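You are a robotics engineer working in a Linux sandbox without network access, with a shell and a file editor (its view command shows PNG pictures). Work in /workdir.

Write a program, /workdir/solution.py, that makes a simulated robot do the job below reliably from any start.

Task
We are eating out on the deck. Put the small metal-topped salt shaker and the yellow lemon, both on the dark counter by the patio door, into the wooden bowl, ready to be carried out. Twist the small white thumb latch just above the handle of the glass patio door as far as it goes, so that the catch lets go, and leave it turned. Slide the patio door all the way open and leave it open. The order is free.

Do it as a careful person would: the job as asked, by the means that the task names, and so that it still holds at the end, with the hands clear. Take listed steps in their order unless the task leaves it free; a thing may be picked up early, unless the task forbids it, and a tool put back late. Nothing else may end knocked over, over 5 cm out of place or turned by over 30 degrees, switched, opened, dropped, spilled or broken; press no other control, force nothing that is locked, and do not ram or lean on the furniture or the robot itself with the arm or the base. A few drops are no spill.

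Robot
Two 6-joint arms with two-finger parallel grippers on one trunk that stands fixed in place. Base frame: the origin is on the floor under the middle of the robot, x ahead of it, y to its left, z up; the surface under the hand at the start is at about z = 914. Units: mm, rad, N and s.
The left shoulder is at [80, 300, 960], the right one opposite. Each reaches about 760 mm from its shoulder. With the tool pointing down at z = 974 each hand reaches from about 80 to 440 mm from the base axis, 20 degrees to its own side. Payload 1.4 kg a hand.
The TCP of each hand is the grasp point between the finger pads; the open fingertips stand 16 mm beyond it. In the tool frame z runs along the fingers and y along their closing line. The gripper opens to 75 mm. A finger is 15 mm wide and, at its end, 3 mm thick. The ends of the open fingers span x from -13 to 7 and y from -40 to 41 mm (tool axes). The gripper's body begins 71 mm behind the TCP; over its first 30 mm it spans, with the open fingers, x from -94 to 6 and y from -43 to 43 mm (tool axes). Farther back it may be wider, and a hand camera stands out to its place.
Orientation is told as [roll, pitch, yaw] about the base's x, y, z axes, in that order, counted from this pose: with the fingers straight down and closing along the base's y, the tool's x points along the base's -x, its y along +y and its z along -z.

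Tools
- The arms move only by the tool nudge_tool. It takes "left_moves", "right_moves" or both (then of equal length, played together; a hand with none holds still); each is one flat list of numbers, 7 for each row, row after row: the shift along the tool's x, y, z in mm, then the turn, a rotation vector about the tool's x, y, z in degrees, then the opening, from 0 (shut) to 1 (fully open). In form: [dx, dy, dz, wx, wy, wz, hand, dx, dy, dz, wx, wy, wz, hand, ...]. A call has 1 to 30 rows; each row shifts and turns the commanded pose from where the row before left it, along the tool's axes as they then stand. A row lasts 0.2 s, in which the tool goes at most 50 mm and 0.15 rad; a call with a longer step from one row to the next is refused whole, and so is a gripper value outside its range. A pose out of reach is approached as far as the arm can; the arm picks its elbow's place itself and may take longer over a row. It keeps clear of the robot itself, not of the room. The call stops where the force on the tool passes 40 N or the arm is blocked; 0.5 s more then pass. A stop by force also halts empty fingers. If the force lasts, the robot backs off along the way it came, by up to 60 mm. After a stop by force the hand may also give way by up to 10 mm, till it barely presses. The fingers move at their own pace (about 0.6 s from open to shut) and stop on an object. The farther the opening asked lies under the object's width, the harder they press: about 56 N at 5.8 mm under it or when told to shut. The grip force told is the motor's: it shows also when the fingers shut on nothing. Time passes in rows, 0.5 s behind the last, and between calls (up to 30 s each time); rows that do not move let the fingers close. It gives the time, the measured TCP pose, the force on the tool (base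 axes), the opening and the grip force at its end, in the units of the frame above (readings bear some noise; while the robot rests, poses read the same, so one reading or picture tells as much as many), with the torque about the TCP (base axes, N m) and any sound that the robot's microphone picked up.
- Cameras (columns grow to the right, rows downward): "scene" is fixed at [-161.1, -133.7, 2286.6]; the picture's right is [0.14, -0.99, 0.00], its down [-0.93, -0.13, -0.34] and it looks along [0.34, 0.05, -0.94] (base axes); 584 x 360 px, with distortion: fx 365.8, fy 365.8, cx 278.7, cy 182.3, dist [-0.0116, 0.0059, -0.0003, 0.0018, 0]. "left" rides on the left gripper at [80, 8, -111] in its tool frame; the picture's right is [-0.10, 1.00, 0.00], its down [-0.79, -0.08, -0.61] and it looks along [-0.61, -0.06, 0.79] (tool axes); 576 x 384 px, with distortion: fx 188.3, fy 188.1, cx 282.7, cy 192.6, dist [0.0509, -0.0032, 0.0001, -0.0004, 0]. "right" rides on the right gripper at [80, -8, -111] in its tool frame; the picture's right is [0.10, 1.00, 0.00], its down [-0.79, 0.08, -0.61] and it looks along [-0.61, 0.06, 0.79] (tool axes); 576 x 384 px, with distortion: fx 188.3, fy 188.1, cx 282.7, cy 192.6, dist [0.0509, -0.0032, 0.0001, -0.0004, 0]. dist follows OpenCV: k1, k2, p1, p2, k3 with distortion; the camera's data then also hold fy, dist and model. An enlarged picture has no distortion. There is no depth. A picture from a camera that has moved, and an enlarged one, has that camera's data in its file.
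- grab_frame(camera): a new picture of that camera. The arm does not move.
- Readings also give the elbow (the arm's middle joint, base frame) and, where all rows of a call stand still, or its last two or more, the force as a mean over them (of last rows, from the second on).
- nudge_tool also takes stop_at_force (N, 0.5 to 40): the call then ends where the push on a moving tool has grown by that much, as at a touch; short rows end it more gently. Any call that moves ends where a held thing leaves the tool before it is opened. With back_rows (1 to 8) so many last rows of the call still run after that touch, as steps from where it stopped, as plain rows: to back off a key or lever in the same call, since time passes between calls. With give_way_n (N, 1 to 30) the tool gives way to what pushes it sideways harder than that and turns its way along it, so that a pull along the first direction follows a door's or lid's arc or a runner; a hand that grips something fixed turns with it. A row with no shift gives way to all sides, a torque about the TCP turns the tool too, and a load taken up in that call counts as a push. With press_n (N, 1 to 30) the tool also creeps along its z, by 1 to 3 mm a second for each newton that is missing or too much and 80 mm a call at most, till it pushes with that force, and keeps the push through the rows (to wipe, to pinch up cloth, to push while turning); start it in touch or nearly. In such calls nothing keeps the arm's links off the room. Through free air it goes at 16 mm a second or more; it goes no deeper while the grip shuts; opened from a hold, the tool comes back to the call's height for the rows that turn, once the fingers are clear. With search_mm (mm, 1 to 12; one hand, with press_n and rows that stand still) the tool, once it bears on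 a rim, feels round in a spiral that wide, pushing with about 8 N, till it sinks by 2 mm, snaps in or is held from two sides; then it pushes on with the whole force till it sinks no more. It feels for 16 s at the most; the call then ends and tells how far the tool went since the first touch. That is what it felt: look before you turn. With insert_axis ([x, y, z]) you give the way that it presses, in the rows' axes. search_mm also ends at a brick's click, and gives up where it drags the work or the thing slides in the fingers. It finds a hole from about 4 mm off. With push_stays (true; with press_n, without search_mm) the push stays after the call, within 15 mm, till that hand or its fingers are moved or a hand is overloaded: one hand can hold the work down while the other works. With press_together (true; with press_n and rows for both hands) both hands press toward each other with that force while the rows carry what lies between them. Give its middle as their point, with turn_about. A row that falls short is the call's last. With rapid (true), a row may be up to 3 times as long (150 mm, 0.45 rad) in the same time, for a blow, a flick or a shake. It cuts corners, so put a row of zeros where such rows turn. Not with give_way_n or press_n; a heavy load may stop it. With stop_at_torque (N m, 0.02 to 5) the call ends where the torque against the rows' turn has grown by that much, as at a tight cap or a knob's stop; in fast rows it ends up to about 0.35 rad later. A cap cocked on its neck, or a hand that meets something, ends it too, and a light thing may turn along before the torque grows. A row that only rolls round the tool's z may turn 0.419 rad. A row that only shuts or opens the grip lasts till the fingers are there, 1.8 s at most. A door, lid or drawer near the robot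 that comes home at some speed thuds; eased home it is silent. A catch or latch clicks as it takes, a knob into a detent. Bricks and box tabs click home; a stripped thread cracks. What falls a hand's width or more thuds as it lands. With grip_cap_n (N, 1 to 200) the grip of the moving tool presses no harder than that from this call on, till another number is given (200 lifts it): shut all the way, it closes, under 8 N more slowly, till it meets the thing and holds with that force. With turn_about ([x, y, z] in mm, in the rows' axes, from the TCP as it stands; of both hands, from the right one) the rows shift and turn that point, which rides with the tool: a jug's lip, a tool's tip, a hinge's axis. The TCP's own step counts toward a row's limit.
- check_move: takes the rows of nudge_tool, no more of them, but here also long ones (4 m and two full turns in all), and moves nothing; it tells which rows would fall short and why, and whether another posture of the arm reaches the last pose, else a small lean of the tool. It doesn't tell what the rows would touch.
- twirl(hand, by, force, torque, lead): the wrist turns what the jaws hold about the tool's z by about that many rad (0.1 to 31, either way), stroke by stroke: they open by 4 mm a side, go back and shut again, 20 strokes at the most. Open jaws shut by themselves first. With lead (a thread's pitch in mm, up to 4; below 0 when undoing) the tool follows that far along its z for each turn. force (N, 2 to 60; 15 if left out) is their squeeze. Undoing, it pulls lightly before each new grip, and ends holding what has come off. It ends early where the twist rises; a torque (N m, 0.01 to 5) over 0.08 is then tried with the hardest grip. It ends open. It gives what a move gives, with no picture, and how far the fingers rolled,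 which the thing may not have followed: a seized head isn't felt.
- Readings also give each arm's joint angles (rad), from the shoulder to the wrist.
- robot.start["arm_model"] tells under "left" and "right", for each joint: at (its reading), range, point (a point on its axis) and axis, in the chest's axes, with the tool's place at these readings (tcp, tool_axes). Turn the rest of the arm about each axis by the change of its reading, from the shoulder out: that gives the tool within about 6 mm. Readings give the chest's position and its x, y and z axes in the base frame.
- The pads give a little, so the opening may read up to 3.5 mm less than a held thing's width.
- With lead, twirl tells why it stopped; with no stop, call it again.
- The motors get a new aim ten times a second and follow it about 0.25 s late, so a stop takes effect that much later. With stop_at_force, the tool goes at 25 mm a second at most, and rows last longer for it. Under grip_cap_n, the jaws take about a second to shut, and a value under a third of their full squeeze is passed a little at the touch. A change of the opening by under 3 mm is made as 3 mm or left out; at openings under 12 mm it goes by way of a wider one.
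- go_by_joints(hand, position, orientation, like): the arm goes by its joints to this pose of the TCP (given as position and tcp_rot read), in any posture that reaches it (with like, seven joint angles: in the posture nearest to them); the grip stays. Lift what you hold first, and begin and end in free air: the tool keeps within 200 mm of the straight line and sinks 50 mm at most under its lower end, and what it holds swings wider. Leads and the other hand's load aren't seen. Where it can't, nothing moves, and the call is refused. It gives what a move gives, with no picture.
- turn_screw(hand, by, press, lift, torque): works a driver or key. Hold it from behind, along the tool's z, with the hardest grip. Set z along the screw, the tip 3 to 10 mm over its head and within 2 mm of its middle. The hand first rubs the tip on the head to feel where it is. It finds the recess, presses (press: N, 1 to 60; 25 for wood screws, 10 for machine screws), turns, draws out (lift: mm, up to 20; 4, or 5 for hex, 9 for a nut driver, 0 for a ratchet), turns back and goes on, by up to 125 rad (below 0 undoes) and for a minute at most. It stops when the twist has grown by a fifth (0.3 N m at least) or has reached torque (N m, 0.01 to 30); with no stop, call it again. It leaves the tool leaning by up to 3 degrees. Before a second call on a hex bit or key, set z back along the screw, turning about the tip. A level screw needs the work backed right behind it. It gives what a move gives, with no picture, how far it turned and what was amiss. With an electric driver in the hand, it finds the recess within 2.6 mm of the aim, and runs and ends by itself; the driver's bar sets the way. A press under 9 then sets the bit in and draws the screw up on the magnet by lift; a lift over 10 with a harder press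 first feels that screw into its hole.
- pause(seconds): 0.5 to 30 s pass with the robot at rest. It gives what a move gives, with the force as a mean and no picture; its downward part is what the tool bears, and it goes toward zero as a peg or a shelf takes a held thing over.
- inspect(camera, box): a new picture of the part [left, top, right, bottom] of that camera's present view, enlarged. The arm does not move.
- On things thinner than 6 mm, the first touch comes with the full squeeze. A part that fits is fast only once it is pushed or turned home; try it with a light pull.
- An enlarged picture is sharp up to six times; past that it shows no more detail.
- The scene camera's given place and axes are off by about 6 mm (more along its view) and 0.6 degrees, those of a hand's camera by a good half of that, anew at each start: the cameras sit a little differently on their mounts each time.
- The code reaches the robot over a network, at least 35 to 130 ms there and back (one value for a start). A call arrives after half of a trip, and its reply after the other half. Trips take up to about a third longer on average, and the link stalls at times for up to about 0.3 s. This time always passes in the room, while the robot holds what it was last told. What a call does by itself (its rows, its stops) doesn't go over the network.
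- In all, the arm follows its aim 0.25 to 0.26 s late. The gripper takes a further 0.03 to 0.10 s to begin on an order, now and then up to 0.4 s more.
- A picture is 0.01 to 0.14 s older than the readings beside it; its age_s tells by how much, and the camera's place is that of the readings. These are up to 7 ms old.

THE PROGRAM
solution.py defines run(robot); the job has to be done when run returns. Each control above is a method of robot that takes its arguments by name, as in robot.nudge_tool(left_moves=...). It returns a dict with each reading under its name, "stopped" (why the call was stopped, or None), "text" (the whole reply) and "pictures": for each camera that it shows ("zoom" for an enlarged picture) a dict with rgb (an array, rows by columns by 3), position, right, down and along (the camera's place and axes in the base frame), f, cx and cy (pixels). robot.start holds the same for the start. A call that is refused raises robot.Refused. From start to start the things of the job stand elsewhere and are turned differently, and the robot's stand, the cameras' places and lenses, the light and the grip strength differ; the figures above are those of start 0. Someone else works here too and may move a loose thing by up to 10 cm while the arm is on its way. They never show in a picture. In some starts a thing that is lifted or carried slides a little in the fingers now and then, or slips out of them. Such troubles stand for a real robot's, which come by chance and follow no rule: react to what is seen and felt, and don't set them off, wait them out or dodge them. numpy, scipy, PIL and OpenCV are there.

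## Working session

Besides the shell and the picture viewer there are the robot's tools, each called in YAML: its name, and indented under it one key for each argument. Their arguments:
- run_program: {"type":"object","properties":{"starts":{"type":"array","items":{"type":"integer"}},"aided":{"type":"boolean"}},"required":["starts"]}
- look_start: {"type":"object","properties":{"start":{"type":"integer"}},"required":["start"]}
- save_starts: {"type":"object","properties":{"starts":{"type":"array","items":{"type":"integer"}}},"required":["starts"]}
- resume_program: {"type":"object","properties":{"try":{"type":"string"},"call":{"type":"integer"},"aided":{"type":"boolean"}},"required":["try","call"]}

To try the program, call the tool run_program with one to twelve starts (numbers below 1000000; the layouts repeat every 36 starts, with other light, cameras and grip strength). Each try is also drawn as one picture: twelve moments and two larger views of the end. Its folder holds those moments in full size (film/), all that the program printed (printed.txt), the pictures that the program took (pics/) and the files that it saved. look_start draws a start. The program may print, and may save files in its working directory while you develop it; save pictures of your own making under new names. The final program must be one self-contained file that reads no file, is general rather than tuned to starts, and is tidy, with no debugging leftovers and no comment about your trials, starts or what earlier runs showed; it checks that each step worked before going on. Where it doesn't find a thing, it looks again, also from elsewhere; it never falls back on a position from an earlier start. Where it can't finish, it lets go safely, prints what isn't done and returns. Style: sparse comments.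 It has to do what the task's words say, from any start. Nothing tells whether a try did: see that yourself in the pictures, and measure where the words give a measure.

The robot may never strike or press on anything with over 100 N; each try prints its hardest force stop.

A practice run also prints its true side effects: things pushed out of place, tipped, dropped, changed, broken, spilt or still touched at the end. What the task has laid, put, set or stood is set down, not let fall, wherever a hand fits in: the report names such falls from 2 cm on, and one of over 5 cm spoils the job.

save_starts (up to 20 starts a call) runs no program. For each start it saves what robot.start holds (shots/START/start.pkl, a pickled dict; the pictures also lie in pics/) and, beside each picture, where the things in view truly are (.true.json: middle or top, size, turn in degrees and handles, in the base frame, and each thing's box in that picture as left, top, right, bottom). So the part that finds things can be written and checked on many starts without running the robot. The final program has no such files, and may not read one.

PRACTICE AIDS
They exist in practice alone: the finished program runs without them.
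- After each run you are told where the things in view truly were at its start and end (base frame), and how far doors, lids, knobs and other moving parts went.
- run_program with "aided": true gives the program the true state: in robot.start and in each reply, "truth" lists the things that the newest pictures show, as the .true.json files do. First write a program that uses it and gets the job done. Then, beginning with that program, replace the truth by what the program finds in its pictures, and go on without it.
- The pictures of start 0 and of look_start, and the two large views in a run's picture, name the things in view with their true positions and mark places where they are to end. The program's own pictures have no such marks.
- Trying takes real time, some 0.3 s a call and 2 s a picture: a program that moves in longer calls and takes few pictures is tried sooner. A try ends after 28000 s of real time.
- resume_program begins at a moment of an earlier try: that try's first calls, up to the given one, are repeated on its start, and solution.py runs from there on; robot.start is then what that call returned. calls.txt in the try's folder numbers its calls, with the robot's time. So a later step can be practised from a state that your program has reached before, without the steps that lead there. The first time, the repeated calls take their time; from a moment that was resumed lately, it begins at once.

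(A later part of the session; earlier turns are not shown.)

```bash
cd /workdir && wc -l src/*.py && cat t40.py
```

```text
   203 src/a_arm.py
   213 src/b_plan.py
   133 src/b_plan_old.py
   112 src/c2_things.py
   241 src/c3_counter.py
    55 src/c4_hardware.py
   144 src/c_see.py
    98 src/c_see_edges.py
   253 src/d_door.py
   161 src/d_door_aided.py
   147 src/d_door_old.py
    19 src/dbg.py
    42 src/e_main.py
    28 src/x1.py
    27 src/x10.py
    26 src/x11.py
    17 src/x12.py
    22 src/x13.py
    50 src/x14.py
     6 src/x15.py
    10 src/x16.py
    17 src/x17.py
    23 src/x18.py
     8 src/x19.py
    21 src/x2.py
    24 src/x20.py
    39 src/x3.py
    11 src/x4.py
    36 src/x5.py
    20 src/x6.py
    22 src/x7.py
    23 src/x8.py
    26 src/x9.py
    88 src/x_base.py
  2365 total
from lib import *
import pickle
exec(open('src/c3_counter.py').read())
arm,room,things=setup(22)
S=pickle.load(open('runs/060_start2038/shots.pkl','rb'))
CAM=np.array([[0.10,1,0],[-0.79,0.08,-0.61],[-0.61,0.06,0.79]]); u,_,vt=np.linalg.svd(CAM); CAM=u@vt
def pose(i):
    v=View(S[i]); R=v.axes.T@CAM; return v.position-R@[80,-8,-111],R
p,R=pose(17); load=Thing('shaker',[-7.3,0,5.1],R.T@np.array([0.47,-0.88,0])); print('load axis',load.axis, 'tilt',np.degrees(np.arccos(-R[2,2])))
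p,R=pose(19); print('release',p,R.round(2).tolist(),'tilt',np.degrees(np.arccos(-R[2,2])),'load slope',np.degrees(np.arcsin((R@load.axis)[2])))
bowl=Thing('bowl',[268.4,-595.8,962.9],Z); inside=[Thing('lemon',bowl.middle+[-6.3,-2.7,-19.1],[0.3,0.95,0])]; arm.opening=37.9
places,R=plan_release(arm,load,False,bowl,inside,[things['glass']])
print(places-bowl.middle,R.round(2).tolist(),np.degrees(np.arccos(-R[2,2])),'slope',np.degrees(np.arcsin((R@load.axis)[2])))
hb=hand_balls(arm,47.9)
for pl in [places[0]+45*Z,*places]:
    pp,RR=within_reach(arm,pl,R); d=bowl.distance(placed(hb,pp,RR))-hb[:,3]; print(pl-bowl.middle,d.min().round(),hb[d.argmin()],'load',gap([bowl],load.balls(),pp,RR).round(),gap(inside,load.balls(),pp,RR).round(),np.degrees(np.arccos(-RR[2,2])).round(), 'counter', room_gap(room,907,hb,pp,RR).round())
```

```bash
cd /workdir && cat src/b_plan.py
```

```text
COUNTER = 914.0
BOWL_FLOOR, BOWL_RIM = 8.0, 111.0
BOWL_WALL = np.array([[0, 7], [36, 7], [53, 16], [66, 35], [85, 108.0]])
BALLS = {'lemon': [(-26, 16), (-11, 26), (0, 29), (11, 26), (26, 16)], 'shaker': [(-26, 21), (0, 21), (26, 18)]}


def hand_balls(arm, opening):
    """The hand as balls in the tool's frame: x, y, z and radius."""
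    balls = []
    for z, heel in [(15, -6), (0, -19), (-15, -29), (-30, -44), (-43, -59), (-55, -92), (-67, -92)]:
        inner, outer = opening / 2 + 1, opening / 2 + 2 + (16 - z) * 0.27
        for side in (-1, 1):
            balls += [[5, side * outer, z, 1], [heel / 2, side * outer, z, 1], [heel, side * inner, z, 1]]
    balls += [[x, y, z, 10] for x in (-84, -44, -4) for y in (-33, 0, 33) for z in (-81, -95)]
    balls += [[-44, 0, -120, 34], [-44, 0, -166, 46], [5, 0, -120, 14], [30, 0, -120, 12], [55, 0, -120, 12]]
    return np.array(balls + [[80, -8 * arm.sign, -118, 22]], float)


class Thing:
    """The lemon, the shaker, the bowl or the drinking glass: its middle and its axis."""

    def __init__(self, kind, middle, axis):
        self.kind, self.middle, self.axis = kind, np.array(middle, float), np.array(axis, float)

    @classmethod
    def resting(cls, kind, place, level, axis):
        thing = cls(kind, place, axis)
        thing.middle[2] = level + thing.height()
        return thing

    def upright(self):
        return self.axis[2] > 0.7

    def height(self):
        """How high its middle lies over what it rests on."""
        return {'lemon': 28.5, 'shaker': 44.0 if self.upright() else 20.0, 'bowl': BOWL_RIM / 2, 'glass': 46.0}[self.kind]

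    def hold(self):
        return self.middle + 11 * Z * (self.kind == 'shaker' and self.upright())

    def balls(self):
        return np.array([[*(self.middle + at * self.axis), radius] for at, radius in BALLS[self.kind]])

    def distance(self, points):
        offset = points - self.middle
        if self.kind == 'bowl':
            spot = np.stack([norm(offset[..., :2]), offset[..., 2] + BOWL_RIM / 2], -1)[..., None, :] - BOWL_WALL[:-1]
            edges = np.diff(BOWL_WALL, axis=0)
            share = np.clip((spot * edges).sum(-1) / (edges**2).sum(-1), 0, 1)
            return norm(spot - share[..., None] * edges).min(-1) - 4
        if self.kind == 'glass':
            return np.maximum(norm(offset[..., :2]) - 48, offset[..., 2] - 48)
        balls = self.balls()
        return (norm(points[..., None, :] - balls[:, :3]) - balls[:, 3]).min(-1)


def placed(balls, p, R):
    return p[..., None, :] + np.swapaxes(R @ balls[:, :3].T, -1, -2)


def gap(things, balls, p, R):
    """Least distance from the hand's balls at each pose to the things."""
    points = placed(balls, p, R)
    return np.min([np.full(p.shape[:-1], 99.0)] + [(t.distance(points) - balls[:, 3]).min(-1) for t in things], axis=0)


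def room_gap(room, level, balls, p, R):
    """Least distance to the counter and its back wall."""
    x, _, z = np.moveaxis(room.local(placed(balls, p, R)), -1, 0)
    return (np.minimum(z - level, -55 - x) - balls[:, 3]).min(-1)


def short(have, want):
    return np.maximum(1 - have / want, 0)**2


def strain(arm, p, R):
    """A cost for postures near the joints' ends or at full stretch; infinite out of reach."""
    q = arm.ik(p, R)
    cost = short(np.minimum(q - LOW, HIGH - q), 0.2).sum(-1) + 2 * short(q[..., 2] - 0.5, 0.4) + 0.1 * (q[..., 4:]**2).sum(-1)
    return np.where(arm.reaches(p, R) & (arm.headroom(q) > HEADROOM), cost, np.inf)


def within_reach(arm, p, R):
    """The poses, with the fingers tilted outward as far as it takes to reach them, and low enough for the cabinet."""
    pivot = np.cross(p - arm.base, Z)
    pivot /= norm(pivot)[..., None]
    for _ in range(30):
        q = arm.ik(p, R)
        reached, cramped = (q[..., 2] > 0.55) & (q[..., 3] < HIGH[3] - 0.07), arm.headroom(q) < HEADROOM
        if np.all(reached & ~cramped):
            break
        p, R = p - 5 * Z * cramped[..., None], turn(0.04 * pivot * ~reached[..., None]) @ R
    return p, R


def drawn_back(arm, p, R, distance):
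    """The poses from which the hand comes in to these, half from behind and half from above."""
    way = Z - R[..., 2]
    return within_reach(arm, p + distance * way / norm(way)[..., None], R)


def tools(arm, point, tilts, rolls):
    heading = np.degrees(np.arctan2(point[1] - arm.base[1], point[0] - arm.base[0]))
    return tool(*[angles.ravel() for angles in np.meshgrid(heading + np.arange(-96, 97, 8.0), tilts, rolls)])


def best(cost, keep, *arrays):
    order = np.argsort(cost)[:keep]
    order = order[np.isfinite(cost[order])]
    if not len(order):
        raise Failed('it is out of reach')
    return [array[order] for array in (cost, *arrays)]


def plan_grasp(arm, room, thing, others, unlike=(), like=None):
    """The best pose to grip a thing across its axis, and its cost."""
    R = tools(arm, thing.middle, np.arange(8, 73, 4.0), np.arange(-180, 180, 6.0))
    skew, slope = np.degrees(np.arcsin(np.clip(abs(R[:, :, 1] @ np.array([thing.axis, Z]).T), 0, 1))).T
    lean = np.degrees(np.arctan2(R[:, 2, 0], -R[:, 2, 2]))
    cost = (skew / (14 if thing.kind == 'lemon' else 5))**2 + (slope / 25)**2 + ((lean + 30) / 25)**2
    if like is None:
        cost += sum(2.0 * ((R * other).sum((1, 2)) > 2.8) for other in unlike)
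    else:
        cost += 8 * (3 - (R * like).sum((1, 2)))
    cost, R = best(np.where(skew < 42, cost, np.inf), 40000, R)
    R, cost, back = np.tile(R, (2, 1, 1)), np.r_[cost, cost + 0.7], np.repeat([0, 7], len(cost))
    p = thing.hold() + 4 * R[:, :, 0] - back[:, None] * R[:, :, 2]
    cost, p, R = best(cost + strain(arm, p, R), 1200, p, R)
    balls = hand_balls(arm, FULL_OPENING)
    way = [(p, R), drawn_back(arm, p, R, 35), drawn_back(arm, p, R, 70)]
    cost += 12 * short(room_gap(room, thing.middle[2] - thing.height(), balls, p, R), 9) + 0.3 * strain(arm, *way[-1])
    cost += 20 * short(np.min([gap(others, balls, *pose) for pose in way], axis=0), 24)
    sight = np.linspace(placed(balls[-1:], *way[1])[:, 0], thing.middle, 9, axis=1)[:, :-1]
    cost += sum(np.minimum(2 * short(other.distance(sight).min(-1), 15), 3) for other in others)
    cost, p, R = best(cost, 1, p, R)
    return p[0], R[0], cost[0]


def plan_release(arm, load, standing, bowl, inside, around):
    """The way down into the bowl for a load that is given in the tool's frame: the TCP's places and the tool's axes."""
    floor = bowl.middle + (BOWL_FLOOR - BOWL_RIM / 2) * Z
    R = tools(arm, bowl.middle, np.arange(0, 65, 4.0), np.arange(-90, 91, 6.0))
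    R = R if standing else R[::7]
    slope = np.degrees(np.arcsin(np.clip(R[:, 2] @ load.axis, -1, 1)))
    cost = ((90 - slope) / 4)**2 if standing else (slope / 22)**2
    cost, R = best(cost + strain(arm, floor + 45 * Z, R), 150 if standing else 600, R)
    lying = [thing.axis for thing in inside if not thing.upright()]
    beside = np.cross(np.broadcast_to(lying[0], (len(R), 3)), Z) if lying else R[:, :, 1] * [1, 1, 0]
    beside /= norm(beside)[:, None]
    ways = []
    for side in (beside, -beside):
        if standing:
            # Down along the wall, so that the shaker's foot rolls the lemon aside instead of landing on it.
            clear = np.clip(side @ (inside[0].middle - floor) + 55 if inside else 0 * cost, 12, 44)
            steps = [np.minimum(out, clear)[:, None] * side + (44 + up) * Z for out, up in ((44, 50), (38, 26), (30, 10), (24, 0))]
            ways.append((steps, (clear / 20)**2))
            continue
        for out, lift in [(20, 4), (30, 12), (38, 24), (30, 36)] if inside else [(0, 0), (9, 0), (16, 0), (9, 8)]:
            steps = [out * side + (Thing(load.kind, floor, X).height() + lift + up) * Z for up in (50, 26, 10, 0)]
            squeeze = short(gap([bowl, *inside], load.balls(), floor + steps[-1] - R @ load.middle, R) + 12, 8)
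            ways.append((steps, (lift / 6)**2 + 8 * squeeze - 0.15 * min(out, 20)))
    places = np.concatenate([floor + np.stack(steps, 1) - (R @ load.middle)[:, None] for steps, _ in ways])
    cost, R = np.concatenate([cost + extra for _, extra in ways]), np.tile(R, (len(ways), 1, 1))
    hand = hand_balls(arm, arm.opening + 10)
    free = np.minimum(gap([bowl, *inside, *around], hand, places[:, -1], R), gap([bowl], hand, *within_reach(arm, places[:, 0], R)))
    cost += 20 * short(free, 12) + strain(arm, places[:, -1], R)
    _, places, R = best(cost, 1, places, R)
    return places[0], R[0]


def plan_parking(arm, room, load, grasp, others):
    """A pose to stand the load down on the counter, well away from the other things."""
    p, R = grasp
    middle = p + R @ load.middle
    spots = room.at([[x, y, middle[2]] for x in range(-560, -120, 20) for y in range(-640, -425, 20)])
    (x0, y0, _), (x, y, _) = middle - arm.base, (spots - arm.base).T
    R = turn((np.arctan2(y, x) - np.arctan2(y0, x0))[:, None] * Z) @ R
    p = spots - R @ load.middle
    cost = strain(arm, p, R) + norm(spots - middle) / 150 + 20 * short(gap(others, hand_balls(arm, FULL_OPENING), p, R), 30)
    cost += sum(30 * short(thing.distance(spots), 190 if thing.kind == 'lemon' else 70) for thing in others)
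    _, p, R = best(cost, 1, p, R)
    return p[0], R[0]


def route(arm, room, things, p, R, load=None):
    """Go to a pose by the joints, over the things and clear of the walls, by the simplest way that is free."""
    def free(p, R):
        return np.minimum(gap(things, balls, p, R), room_gap(room, COUNTER, balls, p, R))

    def poses(way, count):
        stops = np.array([start, *way, goal])
        qs = np.concatenate([np.linspace(a, b, count + 1)[1:] for a, b in zip(stops, stops[1:])])[:-1]
        return map(np.array, zip(*map(arm.fk, qs)))

    def room_left(way):
        if not np.isfinite(way).all():
            return -np.inf
        ps, Rs = poses(way, 12 // (1 + len(way) // 3))
        wanted = np.minimum(free(*arm.aim) + 0.15 * norm(ps - arm.aim[0]), free(p, R) + 0.15 * norm(ps - p))
        return min((free(ps, Rs) - np.minimum(wanted, 35)).min(), 2 * (arm.headroom(arm.ik(ps, Rs)).min() - HEADROOM), -5)

    balls = np.vstack([hand_balls(arm, arm.opening), *([load.balls()] if load else [])])
    start, goal = arm.ik(*arm.aim), arm.ik(p, R)
    if not np.isfinite(goal).all():
        raise Failed('a pose is out of reach')
    drawn_in = [arm.folded(np.degrees(q[0])) for q in (start, goal)]
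    ways = [[], [start + UP], [goal + UP], [np.r_[goal[0], start[1:]]], [np.r_[start[0], goal[1:]]], [start + UP, goal + UP],
            [start + 2 * UP, goal + 2 * UP], drawn_in, [start + UP, *drawn_in, goal + UP]]
    ways += [arm.ik(*within_reach(arm, *poses(way, 4))) for way in ways[:6]]
    return arm.through([*max(ways, key=room_left), goal])
```

```bash
cd /workdir && cat src/c3_counter.py
```

```text
SURE = {'lemon': 0.75, 'shaker': 0.52, 'bowl': 0.6}
WIDTH = {'lemon': (46, 73), 'shaker': (28, 46)}
GENTLE_GRIP, HARD_GRIP = 22, 200
HOVER = COUNTER + 205


class Counter:
    """The right arm's work at the counter. The things are kept where that hand's camera sees them."""

    def __init__(self, robot, arm, room):
        self.robot, self.arm, self.room = robot, arm, room
        self.things, self.in_bowl, self.tried = {}, {}, []
        self.load = self.grasp = None
        self.width, self.standing, self.upset = 0.0, True, False

    def others(self, *kinds):
        return [thing for thing in self.things.values() if thing.kind not in kinds]

    def check(self, went):
        """Raise unless the last move went through with the load still in the grip."""
        if self.load and self.arm.opening < self.width - 12:
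            kind, self.load, self.upset = self.load.kind, None, True
            raise Failed(f'the {kind} slipped from the fingers')
        if not went:
            raise Failed(f'the hand was stopped: {self.arm.stopped}')

    def go(self, p, R):
        self.check(route(self.arm, self.room, self.others(), p, R, self.load))

    def rise(self):
        """Straight up, clear of everything on the counter."""
        arm = self.arm
        steps = np.arange(arm.p[2] + 25, HOVER + 10, 25)
        return arm.through([arm.ik(*within_reach(arm, np.r_[arm.p[:2], z], arm.R)) for z in steps], step=30)

    def hover(self, point):
        x, y, _ = point - self.arm.base
        place = point - np.array([x, y, 0]) / np.hypot(x, y) * np.interp(np.hypot(x, y), [420, 680], [50, 150])
        self.go(*within_reach(self.arm, np.r_[place[:2], HOVER], tool(np.degrees(np.arctan2(y, x)), 33)))

    def overlook(self):
        """Find the things roughly with the scene camera, swinging the arm out of its way as needed."""
        arm, room = self.arm, self.room
        scene = View(self.robot.start['pictures']['scene'])
        corners = scene.pixels(room.at([[x, y, z] for x in (-640, -80) for y in (-370, -860) for z in (914, 1030)]))
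        box = np.clip([np.nanmin(corners, 0), np.nanmax(corners, 0)], 0, scene.size).astype(int).ravel().tolist()
        guesses = [Thing.resting(kind, room.at([-330, -580, 0]), COUNTER, axis) for kind, axis in
                   [('bowl', Z), ('lemon', X), ('shaker', Z)] + [('shaker', X)] * self.upset if kind not in self.in_bowl]
        found = {}
        for heading in (10, -100, 35):
            self.check(arm.through([arm.folded(np.degrees(arm.q[0])), arm.folded(room.heading + heading)]))
            view = View(keep(self.robot.inspect(camera='scene', box=box), 'zoom'))
            fits = [spot(view, room, guess, 500) for guess in guesses]
            fits.append(find_glass(view, room, [thing for thing, _ in fits]))
            for thing, score in fits:
                found[thing.kind] = max(found.get(thing.kind, (thing, 0)), (thing, score), key=lambda fit: fit[1])
            log('overlook', heading, [(k, t.middle.round(), t.axis.round(1), round(s, 2)) for k, (t, s) in found.items()])
            if all(score > SURE[kind] + 0.12 for kind, (_, score) in found.items() if kind in SURE):
                break
        self.things.update({kind: thing for kind, (thing, _) in found.items()})

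    def glance(self, kind, carry_over):
        """Find a thing with the hand's camera, and any others in view; gives how far it is from where it was thought."""
        view, old = self.arm.view(), self.things[kind]
        new, score = spot(view, self.room, old, 220, firm=(0.05, 0.1))
        if kind == 'shaker' and self.upset:
            new, score = standing_or_lying(view, self.room, old)
        log('glance', kind, new.middle, new.axis.round(2), f'{score:.2f}', new.middle - old.middle)
        if score < SURE[kind]:
            return view, np.inf
        self.things[kind], moved = new, norm(new.middle - old.middle)
        for other in self.others(kind, *self.in_bowl):
            if carry_over and moved < 75:
                other.middle[:2] += (new.middle - old.middle)[:2]
            other.middle[2] = new.middle[2] - new.height() + other.height()
            if other.kind in SURE:
                seen, score = spot(view, self.room, other, 120)
                log('   also', other.kind, seen.middle, f'{score:.2f}', seen.middle - other.middle)
                if score > SURE[other.kind] + 0.2:
                    self.things[other.kind] = seen
        return view, moved

    def seek(self, kind, carry_over=False):
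        """Bring the hand over a thing and see it from there; if it isn't there, search the counter."""
        places = [self.room.at([x, y, COUNTER]) for x, y in ((-250, -450), (-250, -620), (-480, -650), (-480, -480))]
        for place in [None] + places:
            if place is not None:
                self.things[kind].middle[:2], carry_over = place[:2], False
            for _ in range(3):
                self.hover(self.things[kind].middle)
                view, moved = self.glance(kind, carry_over)
                carry_over = False
                if moved < 55:
                    return view
                if moved == np.inf:
                    break
        raise Failed(f'the {kind} is nowhere to be seen')

    def sight(self, kind, within):
        """From close by, where the arm's own errors count least, see a thing again and shift all places to match."""
        view, thing = self.arm.view(), self.things[kind]
        seen, score = spot(view, self.room, thing, 70, firm=(0.3, 99))
        shift, ray = seen.middle - thing.middle, (thing.middle - view.position) / norm(thing.middle - view.position)
        log('sight', kind, seen.middle, seen.axis.round(2), f'{score:.2f}', shift)
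        if score < SURE[kind] - 0.24 or norm(shift) > within:
            raise Failed(f'the {kind} is not where it was')
        shift -= (0.7 if kind == 'lemon' else 0.1) * (shift @ ray) * ray
        for thing in self.others():
            thing.middle += shift
        return shift

    def look_into_bowl(self):
        """See what the bowl holds, with the hand rolled so that its camera looks straight in."""
        x, y, _ = self.things['bowl'].middle - self.arm.base
        R = tool(np.degrees(np.arctan2(y, x)), 28, 90)
        self.go(*within_reach(self.arm, np.r_[self.things['bowl'].middle[:2], HOVER] - 35 * R[:, 0], R))
        view = self.arm.view()
        bowl, score = spot(view, self.room, self.things['bowl'], 70, firm=(0.05, 0.1))
        log('top', bowl.middle - self.things['bowl'].middle, f'{score:.2f}')
        if score < SURE['bowl'] - 0.2:
            raise Failed('the bowl is not where it was')
        rim = view.pixels(bowl.middle + 70 * CIRCLE + BOWL_RIM / 2 * Z)
        mouth = cv2.fillPoly(np.zeros(view.rgb.shape[:2]), [np.nan_to_num(rim).astype(np.int32)], 1) > 0
        mouth[int(view.pixels(self.arm.p + FINGERTIP * self.arm.R[:, 2])[1]) - 16:] = False
        self.in_bowl = {}
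        for kind, colour, axis in ('lemon', 'lemon', X), ('shaker', 'pale', Z):
            rows, columns = np.nonzero(mouth & (cv2.medianBlur(tint(view.rgb, colour), 5) > 0.5))
            area = len(rows) * (norm(bowl.middle - view.position) / view.focal[0])**2
            log('in bowl', kind, f'{area:.0f}')
            if area > 600:
                thing = Thing.resting(kind, bowl.middle, bowl.middle[2] + BOWL_FLOOR - BOWL_RIM / 2, axis)
                thing.middle = view.ground([columns.mean(), rows.mean()], thing.middle[2])[0]
                if kind == 'lemon':
                    thing = spot(view, self.room, thing, 40, firm=(8, 0.1), mouth=mouth)[0]
                self.things[kind], self.in_bowl[kind] = thing, Thing(kind, thing.middle - bowl.middle, thing.axis)
                log('   lies', thing.middle - bowl.middle, thing.axis.round(2))

    def plan(self, kind, like=None, without=None):
        return plan_grasp(self.arm, self.room, self.things[kind], self.others(kind, without), self.tried, like)

    def pick(self, kind):
        arm = self.arm
        p, R, cost = self.plan(kind)
        log('plan', kind, p, f'{cost:.1f}')
        self.tried.append(R)
        self.go(*drawn_back(arm, p, R, 70))
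        self.sight(kind, within=36)
        p, R, cost = self.plan(kind, like=R)
        log('plan', kind, p, f'{cost:.1f}')
        offset = p - self.things[kind].hold()
        self.check(arm.settle(*drawn_back(arm, p, R, 70), tries=1) and arm.settle(*drawn_back(arm, p, R, 34)))
        self.sight(kind, within=22)
        p = self.things[kind].hold() + offset
        if abs((p - arm.p) @ arm.R[:, 1] - (p - drawn_back(arm, p, R, 34)[0]) @ R[:, 1]) > 2.5:
            self.check(arm.settle(*drawn_back(arm, p, R, 34)))
        self.check(arm.settle(p, R, tries=2))
        arm.play(grip=0, hold=6, grip_cap_n=GENTLE_GRIP)
        log('gripped', arm.opening, arm.R.T @ (self.things[kind].middle - arm.p), arm.force)
        if not WIDTH[kind][0] < arm.opening < WIDTH[kind][1]:
            raise Failed(f'the {kind} is not well in the grip')
        thing, self.tried = self.things.pop(kind), []
        self.load = Thing(kind, arm.R.T @ (thing.middle - arm.p) * [1, 0, 1], arm.R.T @ thing.axis)
        self.grasp, self.width, self.standing = (arm.p, arm.R), arm.opening, thing.upright()
        self.check(self.rise())

    def lower(self, places, R, into=None):
        """Take the load down through these places till it is borne, and let go of it."""
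        arm = self.arm
        self.go(*within_reach(arm, np.r_[places[0][:2], max(places[0][2] + 75, HOVER - 15)], R))
        self.check(arm.settle(*within_reach(arm, places[0] + 45 * Z, R), tries=2))
        if into:
            places = places + self.sight(into, within=30)
        for count, place in enumerate(places, 1):
            self.check(arm.settle(*within_reach(arm, place, R), tries=1 + (count == len(places)), step=10))
        for _ in range(6):
            height = arm.p[2]
            self.check(arm.through([arm.ik(*within_reach(arm, arm.aim[0] - 6 * Z, arm.aim[1]))]))
            log('down', arm.p - places[-1], arm.force, arm.opening)
            if height - arm.p[2] < 3:
                break
        load, self.load = self.load, None
        axis = Z if self.standing else arm.R @ load.axis * [1, 1, 0]
        self.things[load.kind] = Thing(load.kind, arm.p + arm.R @ load.middle, axis / norm(axis))
        arm.play(grip=arm.opening + 12, hold=4)
        self.check(self.rise())
        arm.play(grip=FULL_OPENING, hold=1)

    def put_in_bowl(self):
        self.seek('bowl')
        bowl = self.things['bowl']
        inside = [Thing(thing.kind, bowl.middle + thing.middle, thing.axis) for thing in self.in_bowl.values()]
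        self.lower(*plan_release(self.arm, self.load, self.standing, bowl, inside, self.others('bowl', *self.in_bowl)), into='bowl')

    def step(self, order):
        """Do what is next; gives the things that are not yet seen in the bowl."""
        if self.load:
            self.put_in_bowl()
        else:
            self.overlook()
            self.seek('bowl', carry_over=True)
        self.look_into_bowl()
        wanted = [kind for kind in order if kind not in self.in_bowl]
        if wanted:
            kind = wanted[0]
            self.seek(kind)
            if wanted == ['lemon', 'shaker'] and self.plan('lemon')[2] > self.plan('lemon', without='shaker')[2] + 7:
                self.seek('shaker')
                self.pick('shaker')
                p, R = plan_parking(self.arm, self.room, self.load, self.grasp, self.others())
                self.lower([p + 25 * Z, p], R)
                self.seek(kind)
            self.pick(kind)
        return wanted

    def recover(self):
        """Get clear after a mishap. What stops the arm up there is the cabinet, so it then keeps lower."""
        arm = self.arm
        if arm.stopped and arm.headroom(arm.q) < 50:
            arm.ceiling = max(arm.ceiling - 10, CEILING - 30)
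        arm.sync()
        if not self.load:
            arm.play(grip=FULL_OPENING, hold=3)
        with contextlib.suppress(Failed):
            self.rise()
        arm.sync()

    def fill_bowl(self):
        for order in [('lemon', 'shaker')] * 8 + [('shaker', 'lemon')] * 5:
            try:
                if not self.step(order):
                    return
            except Failed as trouble:
                print(f'Trying again: {trouble}.')
                log('TROUBLE', trouble)
                self.recover()
        if self.load:
            p, R = self.grasp
            self.lower([p + 25 * Z, p], R)
        raise Failed('every attempt went wrong')
```

```bash
cd /workdir && cat src/a_arm.py && cat lib.py && cat src/e_main.py && cat src/dbg.py mk.sh ed.py
```

```text
"""Put the salt shaker and the lemon into the bowl, undo the latch and slide the patio door open."""
import contextlib
import itertools
import re
import warnings

import cv2
import numpy as np
from scipy.ndimage import map_coordinates
from scipy.spatial.transform import Rotation

X, Y, Z = np.eye(3)
FINGERS_DOWN = np.diag([-1.0, 1.0, -1.0])
FULL_OPENING, FINGERTIP = 75.0, 16.0

# Arm geometry (mm, rad); joints: turn, shoulder, elbow, wrist pitch, wrist yaw, roll.
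HIP, UPPER, FORE, BEND, LINK, MOTOR, HAND, CRANK = 20.0, 264.0, 252.24, 0.24018, 74.0, 72.0, 166.3, 44.0
LOW = np.array([-2.58, -1.535, 0.035, -1.535, -1.535, -2.059])
HIGH = np.array([2.58, 2.059, 3.054, 1.535, 1.535, 2.059])
STIFFNESS = np.array([80.0, 80.0, 80.0, 10.0, 10.0, 10.0])
MOST_LEAD = np.array([0.04, 0.05, 0.05, 0.1, 0.1, 0.1])
UP = np.array([0, -0.22, 0, 0, 0, 0])
CABINET_CORNER, CEILING, HEADROOM = (-380, -480), 1370, 25


class Failed(Exception):
    """A step could not be done."""


def turn(vector):
    return Rotation.from_rotvec(vector).as_matrix()


def turn_between(start, end):
    return Rotation.from_matrix(start.T @ end).as_rotvec()


def norm(vector):
    return np.linalg.norm(vector, axis=-1)


def tool(heading, tilt, roll=0.0):
    """Tool axes for fingers tilted up from straight down towards a heading (degrees)."""
    angles = np.stack(np.broadcast_arrays(heading, np.negative(tilt), np.negative(roll)), -1)
    return Rotation.from_euler('ZYZ', angles, degrees=True).as_matrix() @ FINGERS_DOWN


class Arm:
    """One arm: its readings, its kinematics and the pose it was last told to hold."""

    def __init__(self, robot, side):
        self.robot, self.side = robot, side
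        self.sign = 1 if side == 'right' else -1
        self.base = np.array([60.0, -300.0 * self.sign, 960.0])
        self.read(robot.start)
        self.aim = self.p, self.R
        self.grip, self.room, self.ceiling = FULL_OPENING, None, CEILING

    def read(self, reply):
        def get(name):
            return np.array(reply[f'{self.side}_{name}'], float)

        self.p = get('position')
        self.R = Rotation.from_euler('xyz', get('tcp_rot')).as_matrix() @ FINGERS_DOWN
        q, s = get('joint angles'), self.sign
        self.q = np.array([s * q[0], q[1], q[3], q[4], s * (np.pi / 2 - q[5]), s * q[6]])
        self.force, self.torque = get('ft_force'), get('torque')
        self.opening = float(get('opening'))
        self.stopped, self.text = reply.get('stopped'), reply.get('text', '')

    def ik(self, p, R):
        """Joint angles for TCP poses; NaN where out of reach."""
        x, z = R[..., 0], R[..., 2]
        wrist = p - HAND * z - CRANK * x - self.base
        heading = np.arctan2(wrist[..., 1], wrist[..., 0])
        c, s = np.cos(heading), np.sin(heading)
        yaw = np.arcsin(np.clip(c * z[..., 1] - s * z[..., 0], -1, 1))
        pitch = np.arctan2(-z[..., 2], c * z[..., 0] + s * z[..., 1])
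        out = norm(wrist[..., :2]) - HIP - LINK * np.cos(pitch)
        up = wrist[..., 2] + LINK * np.sin(pitch)
        span = np.hypot(out, up)
        with np.errstate(invalid='ignore'):
            shoulder = np.arctan2(out, up) - np.arccos((UPPER**2 + span**2 - FORE**2) / (2 * UPPER * span))
            elbow = np.pi + BEND - np.arccos((UPPER**2 + FORE**2 - span**2) / (2 * UPPER * FORE))
        under = np.stack([-np.sin(pitch) * c, -np.sin(pitch) * s, -np.cos(pitch)], -1)
        roll = np.arctan2(-(R[..., 1] * under).sum(-1), (x * under).sum(-1))
        return np.stack([heading, shoulder, elbow, pitch - shoulder - elbow + np.pi / 2, yaw, roll], -1)

    def fk(self, q):
        heading, shoulder, elbow, bend, yaw, roll = q
        pitch, fore = shoulder + elbow + bend - np.pi / 2, shoulder + elbow - np.pi / 2 - BEND
        out = HIP + UPPER * np.sin(shoulder) + FORE * np.cos(fore) + LINK * np.cos(pitch)
        up = UPPER * np.cos(shoulder) - FORE * np.sin(fore) - LINK * np.sin(pitch)
        R = Rotation.from_euler('ZYZ', [heading, pitch, yaw]).as_matrix() @ turn(np.pi / 2 * Y) @ turn(roll * Z)
        return self.base + [out * np.cos(heading), out * np.sin(heading), up] + R @ [CRANK, 0, HAND], R

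    def headroom(self, q):
        """How far the wrist's two motors, the arm's highest parts, stay from the wall cabinet over the counter."""
        def along(angle):
            return np.stack([np.sin(angle) * np.cos(q[..., 0]), np.sin(angle) * np.sin(q[..., 0]), np.cos(angle)], -1)

        shoulder, elbow, wrist = np.moveaxis(np.cumsum(q[..., 1:4], -1), -1, 0)
        first = self.base + HIP * along(0 * shoulder + np.pi / 2) + UPPER * along(shoulder) + FORE * along(elbow - BEND)
        motors = self.room.local([first, first + LINK * along(wrist) + MOTOR * along(wrist - np.pi / 2)])
        return norm(np.maximum(([*CABINET_CORNER, self.ceiling] - motors) * [1, -1, 1], 0)).min(0) - 45

    def reaches(self, p, R, margin=0.04):
        q = self.ik(p, R)
        return np.all((q > LOW + margin) & (q < HIGH - margin), axis=-1) & (q[..., 2] > 0.55)

    def play(self, poses=(), grip=None, hold=0, **options):
        """Lead the aim through the poses, a row each, then keep it still for some rows."""
        if grip is not None:
            self.grip = float(np.clip(grip, 0, FULL_OPENING))
        poses = list(poses)
        poses += [poses[-1] if poses else self.aim] * hold
        for first in range(0, len(poses), 30):
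            rows, way = [], [self.aim, *poses[first:first + 30]]
            for (p0, R0), (p, R) in zip(way, way[1:]):
                rows += [*(R0.T @ (p - p0)), *np.degrees(turn_between(R0, R)), self.grip / FULL_OPENING]
            try:
                self.read(self.robot.nudge_tool(**{f'{self.side}_moves': np.round(rows, 6).tolist()}, **options))
            except self.robot.Refused as refusal:
                raise Failed(f'a move was refused ({refusal})') from refusal
            self.aim = (self.p, self.R) if self.stopped or 'press_n' in options else way[-1]
            if self.stopped:
                return False
        return True

    def line(self, p, R=None, step=25.0, **options):
        p0, R0 = self.aim
        twist = turn_between(R0, R0 if R is None else R)
        rows = int(np.ceil(max(norm(p - p0) / step, norm(twist) / 0.1, 1)))
        return self.play([(p0 + (p - p0) * k / rows, R0 @ turn(twist * k / rows)) for k in range(1, rows + 1)], **options)

    def joint_path(self, start, end, step):
        """Poses along a straight line in joint space, close enough together to be rows."""
        if not np.isfinite(end - start).all():
            raise Failed('a pose is out of reach')
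        for rows in itertools.count(1):
            poses = [self.fk(q) for q in np.linspace(start, end, rows + 1)]
            if all(norm(p - p0) < step and norm(turn_between(R0, R)) < max(0.13, step / 330)
                   for (p0, R0), (p, R) in zip(poses, poses[1:])):
                return poses[1:]

    def through(self, postures, step=40.0, **options):
        postures = [self.ik(*self.aim), *[np.clip(q, LOW + 0.01, HIGH - 0.01) for q in postures]]
        return self.play([pose for a, b in zip(postures, postures[1:]) for pose in self.joint_path(a, b, step)], **options)

    def settle(self, p, R, tries=3, step=15.0):
        """Go to a nearby pose, aiming off by as much as friction and load keep the joints back."""
        goal, lead = self.ik(p, R), 0.5 * (self.ik(*self.aim) - self.q)
        for _ in range(tries):
            lead = np.clip(lead, -MOST_LEAD, MOST_LEAD)
            if not self.through([goal + lead], step):
                return False
            log('  settle', self.R.T @ (self.p - p), (1000 * lead).round(), (1000 * (goal - self.q)).round())
            if norm(self.R.T @ (self.p - p) / [4, 2.2, 4]) < 1:
                break
            lead += 0.7 * (goal - self.q)
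        return True

    def view(self):
        return View(keep(self.robot.grab_frame(camera=self.side), self.side))

    def sync(self):
        """Make the robot's commanded pose exactly the aim; for free air only."""
        p, R = self.aim
        q, s = self.ik(p, R), self.sign
        with warnings.catch_warnings():
            warnings.simplefilter('ignore')
            angles = Rotation.from_matrix(R @ FINGERS_DOWN).as_euler('xyz')
        like = [s * q[0], q[1], 0, q[2], q[3], np.pi / 2 - s * q[4], s * q[5]]
        with contextlib.suppress(self.robot.Refused):
            self.read(self.robot.go_by_joints(hand=self.side, position=p.tolist(), orientation=angles.tolist(),
                                              like=[float(v) for v in like]))

    def give(self, q, at):
        """How far each soft joint's aim must lead it, per newton that the hand exerts at a point."""
        p, R = self.fk(q)
        moved = [self.fk(q + step) for step in np.eye(6) * 1e-4]
        levers = np.array([p1 + R1 @ R.T @ (at - p) - at for p1, R1 in moved]) / 1e-4
        return levers / 1000 / STIFFNESS[:, None]

    def folded(self, heading):
        """A drawn-in posture, in which the arm can swing round above the counter and clear of the walls."""
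        a = np.radians(heading)
        return self.ik(self.base + [290 * np.cos(a), 290 * np.sin(a), 180], tool(heading, 45))


class Room:
    """The door's frame: origin on the floor under the latch, x into the door, y the way it opens."""

    def __init__(self, origin, heading):
        self.origin, self.heading = np.array(origin, float), heading
        self.axes = turn(np.radians(heading) * Z)
        self.into, self.along = self.axes[:, 0], self.axes[:, 1]

    def at(self, points):
        return self.origin + np.asarray(points, float) @ self.axes.T

    def local(self, points):
        return (np.asarray(points, float) - self.origin) @ self.axes
import glob
exec(''.join(open(f'/workdir/src/{n}.py').read() for n in ['a_arm','b_plan','c_see','c2_things','c4_hardware']))
np.set_printoptions(suppress=True, precision=1, linewidth=200)
NAMES={'lemon':'lemon','shaker':'salt shaker','bowl':'wooden bowl'}
def true_thing(T,k):
    t=T[NAMES[k]]; a=np.radians(t['yaw'])
    return Thing(k,t['centre'],[np.cos(a),np.sin(a),0] if k=='lemon' else Z)
def draw(im,view,th,col,k=1):
    try: _,u,n=outline(view,th)
    except Failed: return
    for p in u:
        if np.isfinite(p).all() and abs(p).max()<5000: cv2.circle(im,(int((p[0]+.5)*k),int((p[1]+.5)*k)),1,col,-1)

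def log(*a): pass
class Rb: pass
def setup(s):
    import data
    d,T=data.load(s); rb=Rb(); rb.start=d; arm=Arm(rb,'right'); Rm,o=data.room(T); room=Room([o[0],o[1],0],np.degrees(np.arctan2(Rm[1,0],Rm[0,0])))
    arm.room=room
    return arm,room,{k:true_thing(T,k) for k in NAMES}|({'glass':Thing('glass',T['tumbler']['centre'],Z)} if 'tumbler' in T else {})
LAYOUTS=[0,1,2,3,4,5,8,9,10,11,12,13,14,17,18,19,21,22,24,25,26,27,28,29,30,31,33,35,52]


def survey(robot, arms):
    """Draw both arms in and find the door's frame, looking again from there if need be."""
    pictures = robot.start['pictures']
    fits = [find_room(View(pictures['scene']), View(pictures['left']))]
    for arm in arms:
        arm.through([arm.q + 1.5 * UP, arm.folded(np.degrees(arm.q[0]))])
    for heading in (-15, -50):
        if max(worth for _, worth in fits) < 0.9:
            arms[0].through([arms[0].folded(heading)])
            fits.append(find_room(View(keep(robot.grab_frame(camera='scene'), 'scene')), arms[0].view()))
    room, worth = max(fits, key=lambda fit: fit[1])
    log('room', room.origin, room.heading, worth, len(fits))
    if worth < 0.65:
        raise Failed('the door and the counter are nowhere to be seen')
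    return room


def open_door(left, right, room):
    arm = right if right.reaches(room.at(LATCH_HOLD), tool(room.heading, 90)) else left
    leaf = undo_latch(arm, room)
    draw_in(arm)
    Door(left, right, leaf).open()


def job(robot):
    left, right = Arm(robot, 'left'), Arm(robot, 'right')
    try:
        room = left.room = right.room = survey(robot, [right, left])
    except Failed as trouble:
        print(f'Nothing is done: {trouble}.')
        return
    for what, work in (('The lemon and the shaker are not both in the bowl', Counter(robot, right, room).fill_bowl),
                       ('The door is not unlatched and fully open', lambda: open_door(left, right, room))):
        try:
            work()
        except Failed as trouble:
            print(f'{what}: {trouble}.')
        for arm in (left, right):
            with contextlib.suppress(Failed):
                draw_in(arm)


import pickle
np.set_printoptions(suppress=True, precision=1, linewidth=200)
LOG, SHOTS, NOW = [], [], [0]
def log(*a): LOG.append(f'{NOW[0]:5.0f} ' + ' '.join(str(x) for x in a))
def keep(reply, cam):
    pic = dict(reply['pictures'][cam]); pic['tag'] = f'{len(SHOTS)} {cam}'; pic['truth'] = {t['name']: t for t in reply.get('truth', [])}
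    SHOTS.append(pic); log('pic', pic['tag']); return pic
_read = Arm.read
def _timed(self, reply):
    _read(self, reply); NOW[0] = reply['t']
    if self.stopped: log('STOP', self.side, self.stopped[:90])
Arm.read = _timed
def run(robot):
    try: job(robot)
    finally:
        open('log.txt', 'w').write('\n'.join(LOG) + '\n'); pickle.dump(SHOTS, open('shots.pkl', 'wb'))
        print('t', NOW[0], 'stops', sum('STOP' in l for l in LOG))
cd /workdir/src; cat a_arm.py b_plan.py c_see.py c2_things.py c3_counter.py c4_hardware.py d_door.py dbg.py $1.py > ../solution.py; python3 -m pyflakes ../solution.py 2>/dev/null; python3 -c "import ast;ast.parse(open('../solution.py').read())"
def sub(path, old, new, count=1):
    s=open(path).read()
    assert old in s, (path, old)
    open(path,'w').write(s.replace(old,new,count))
```

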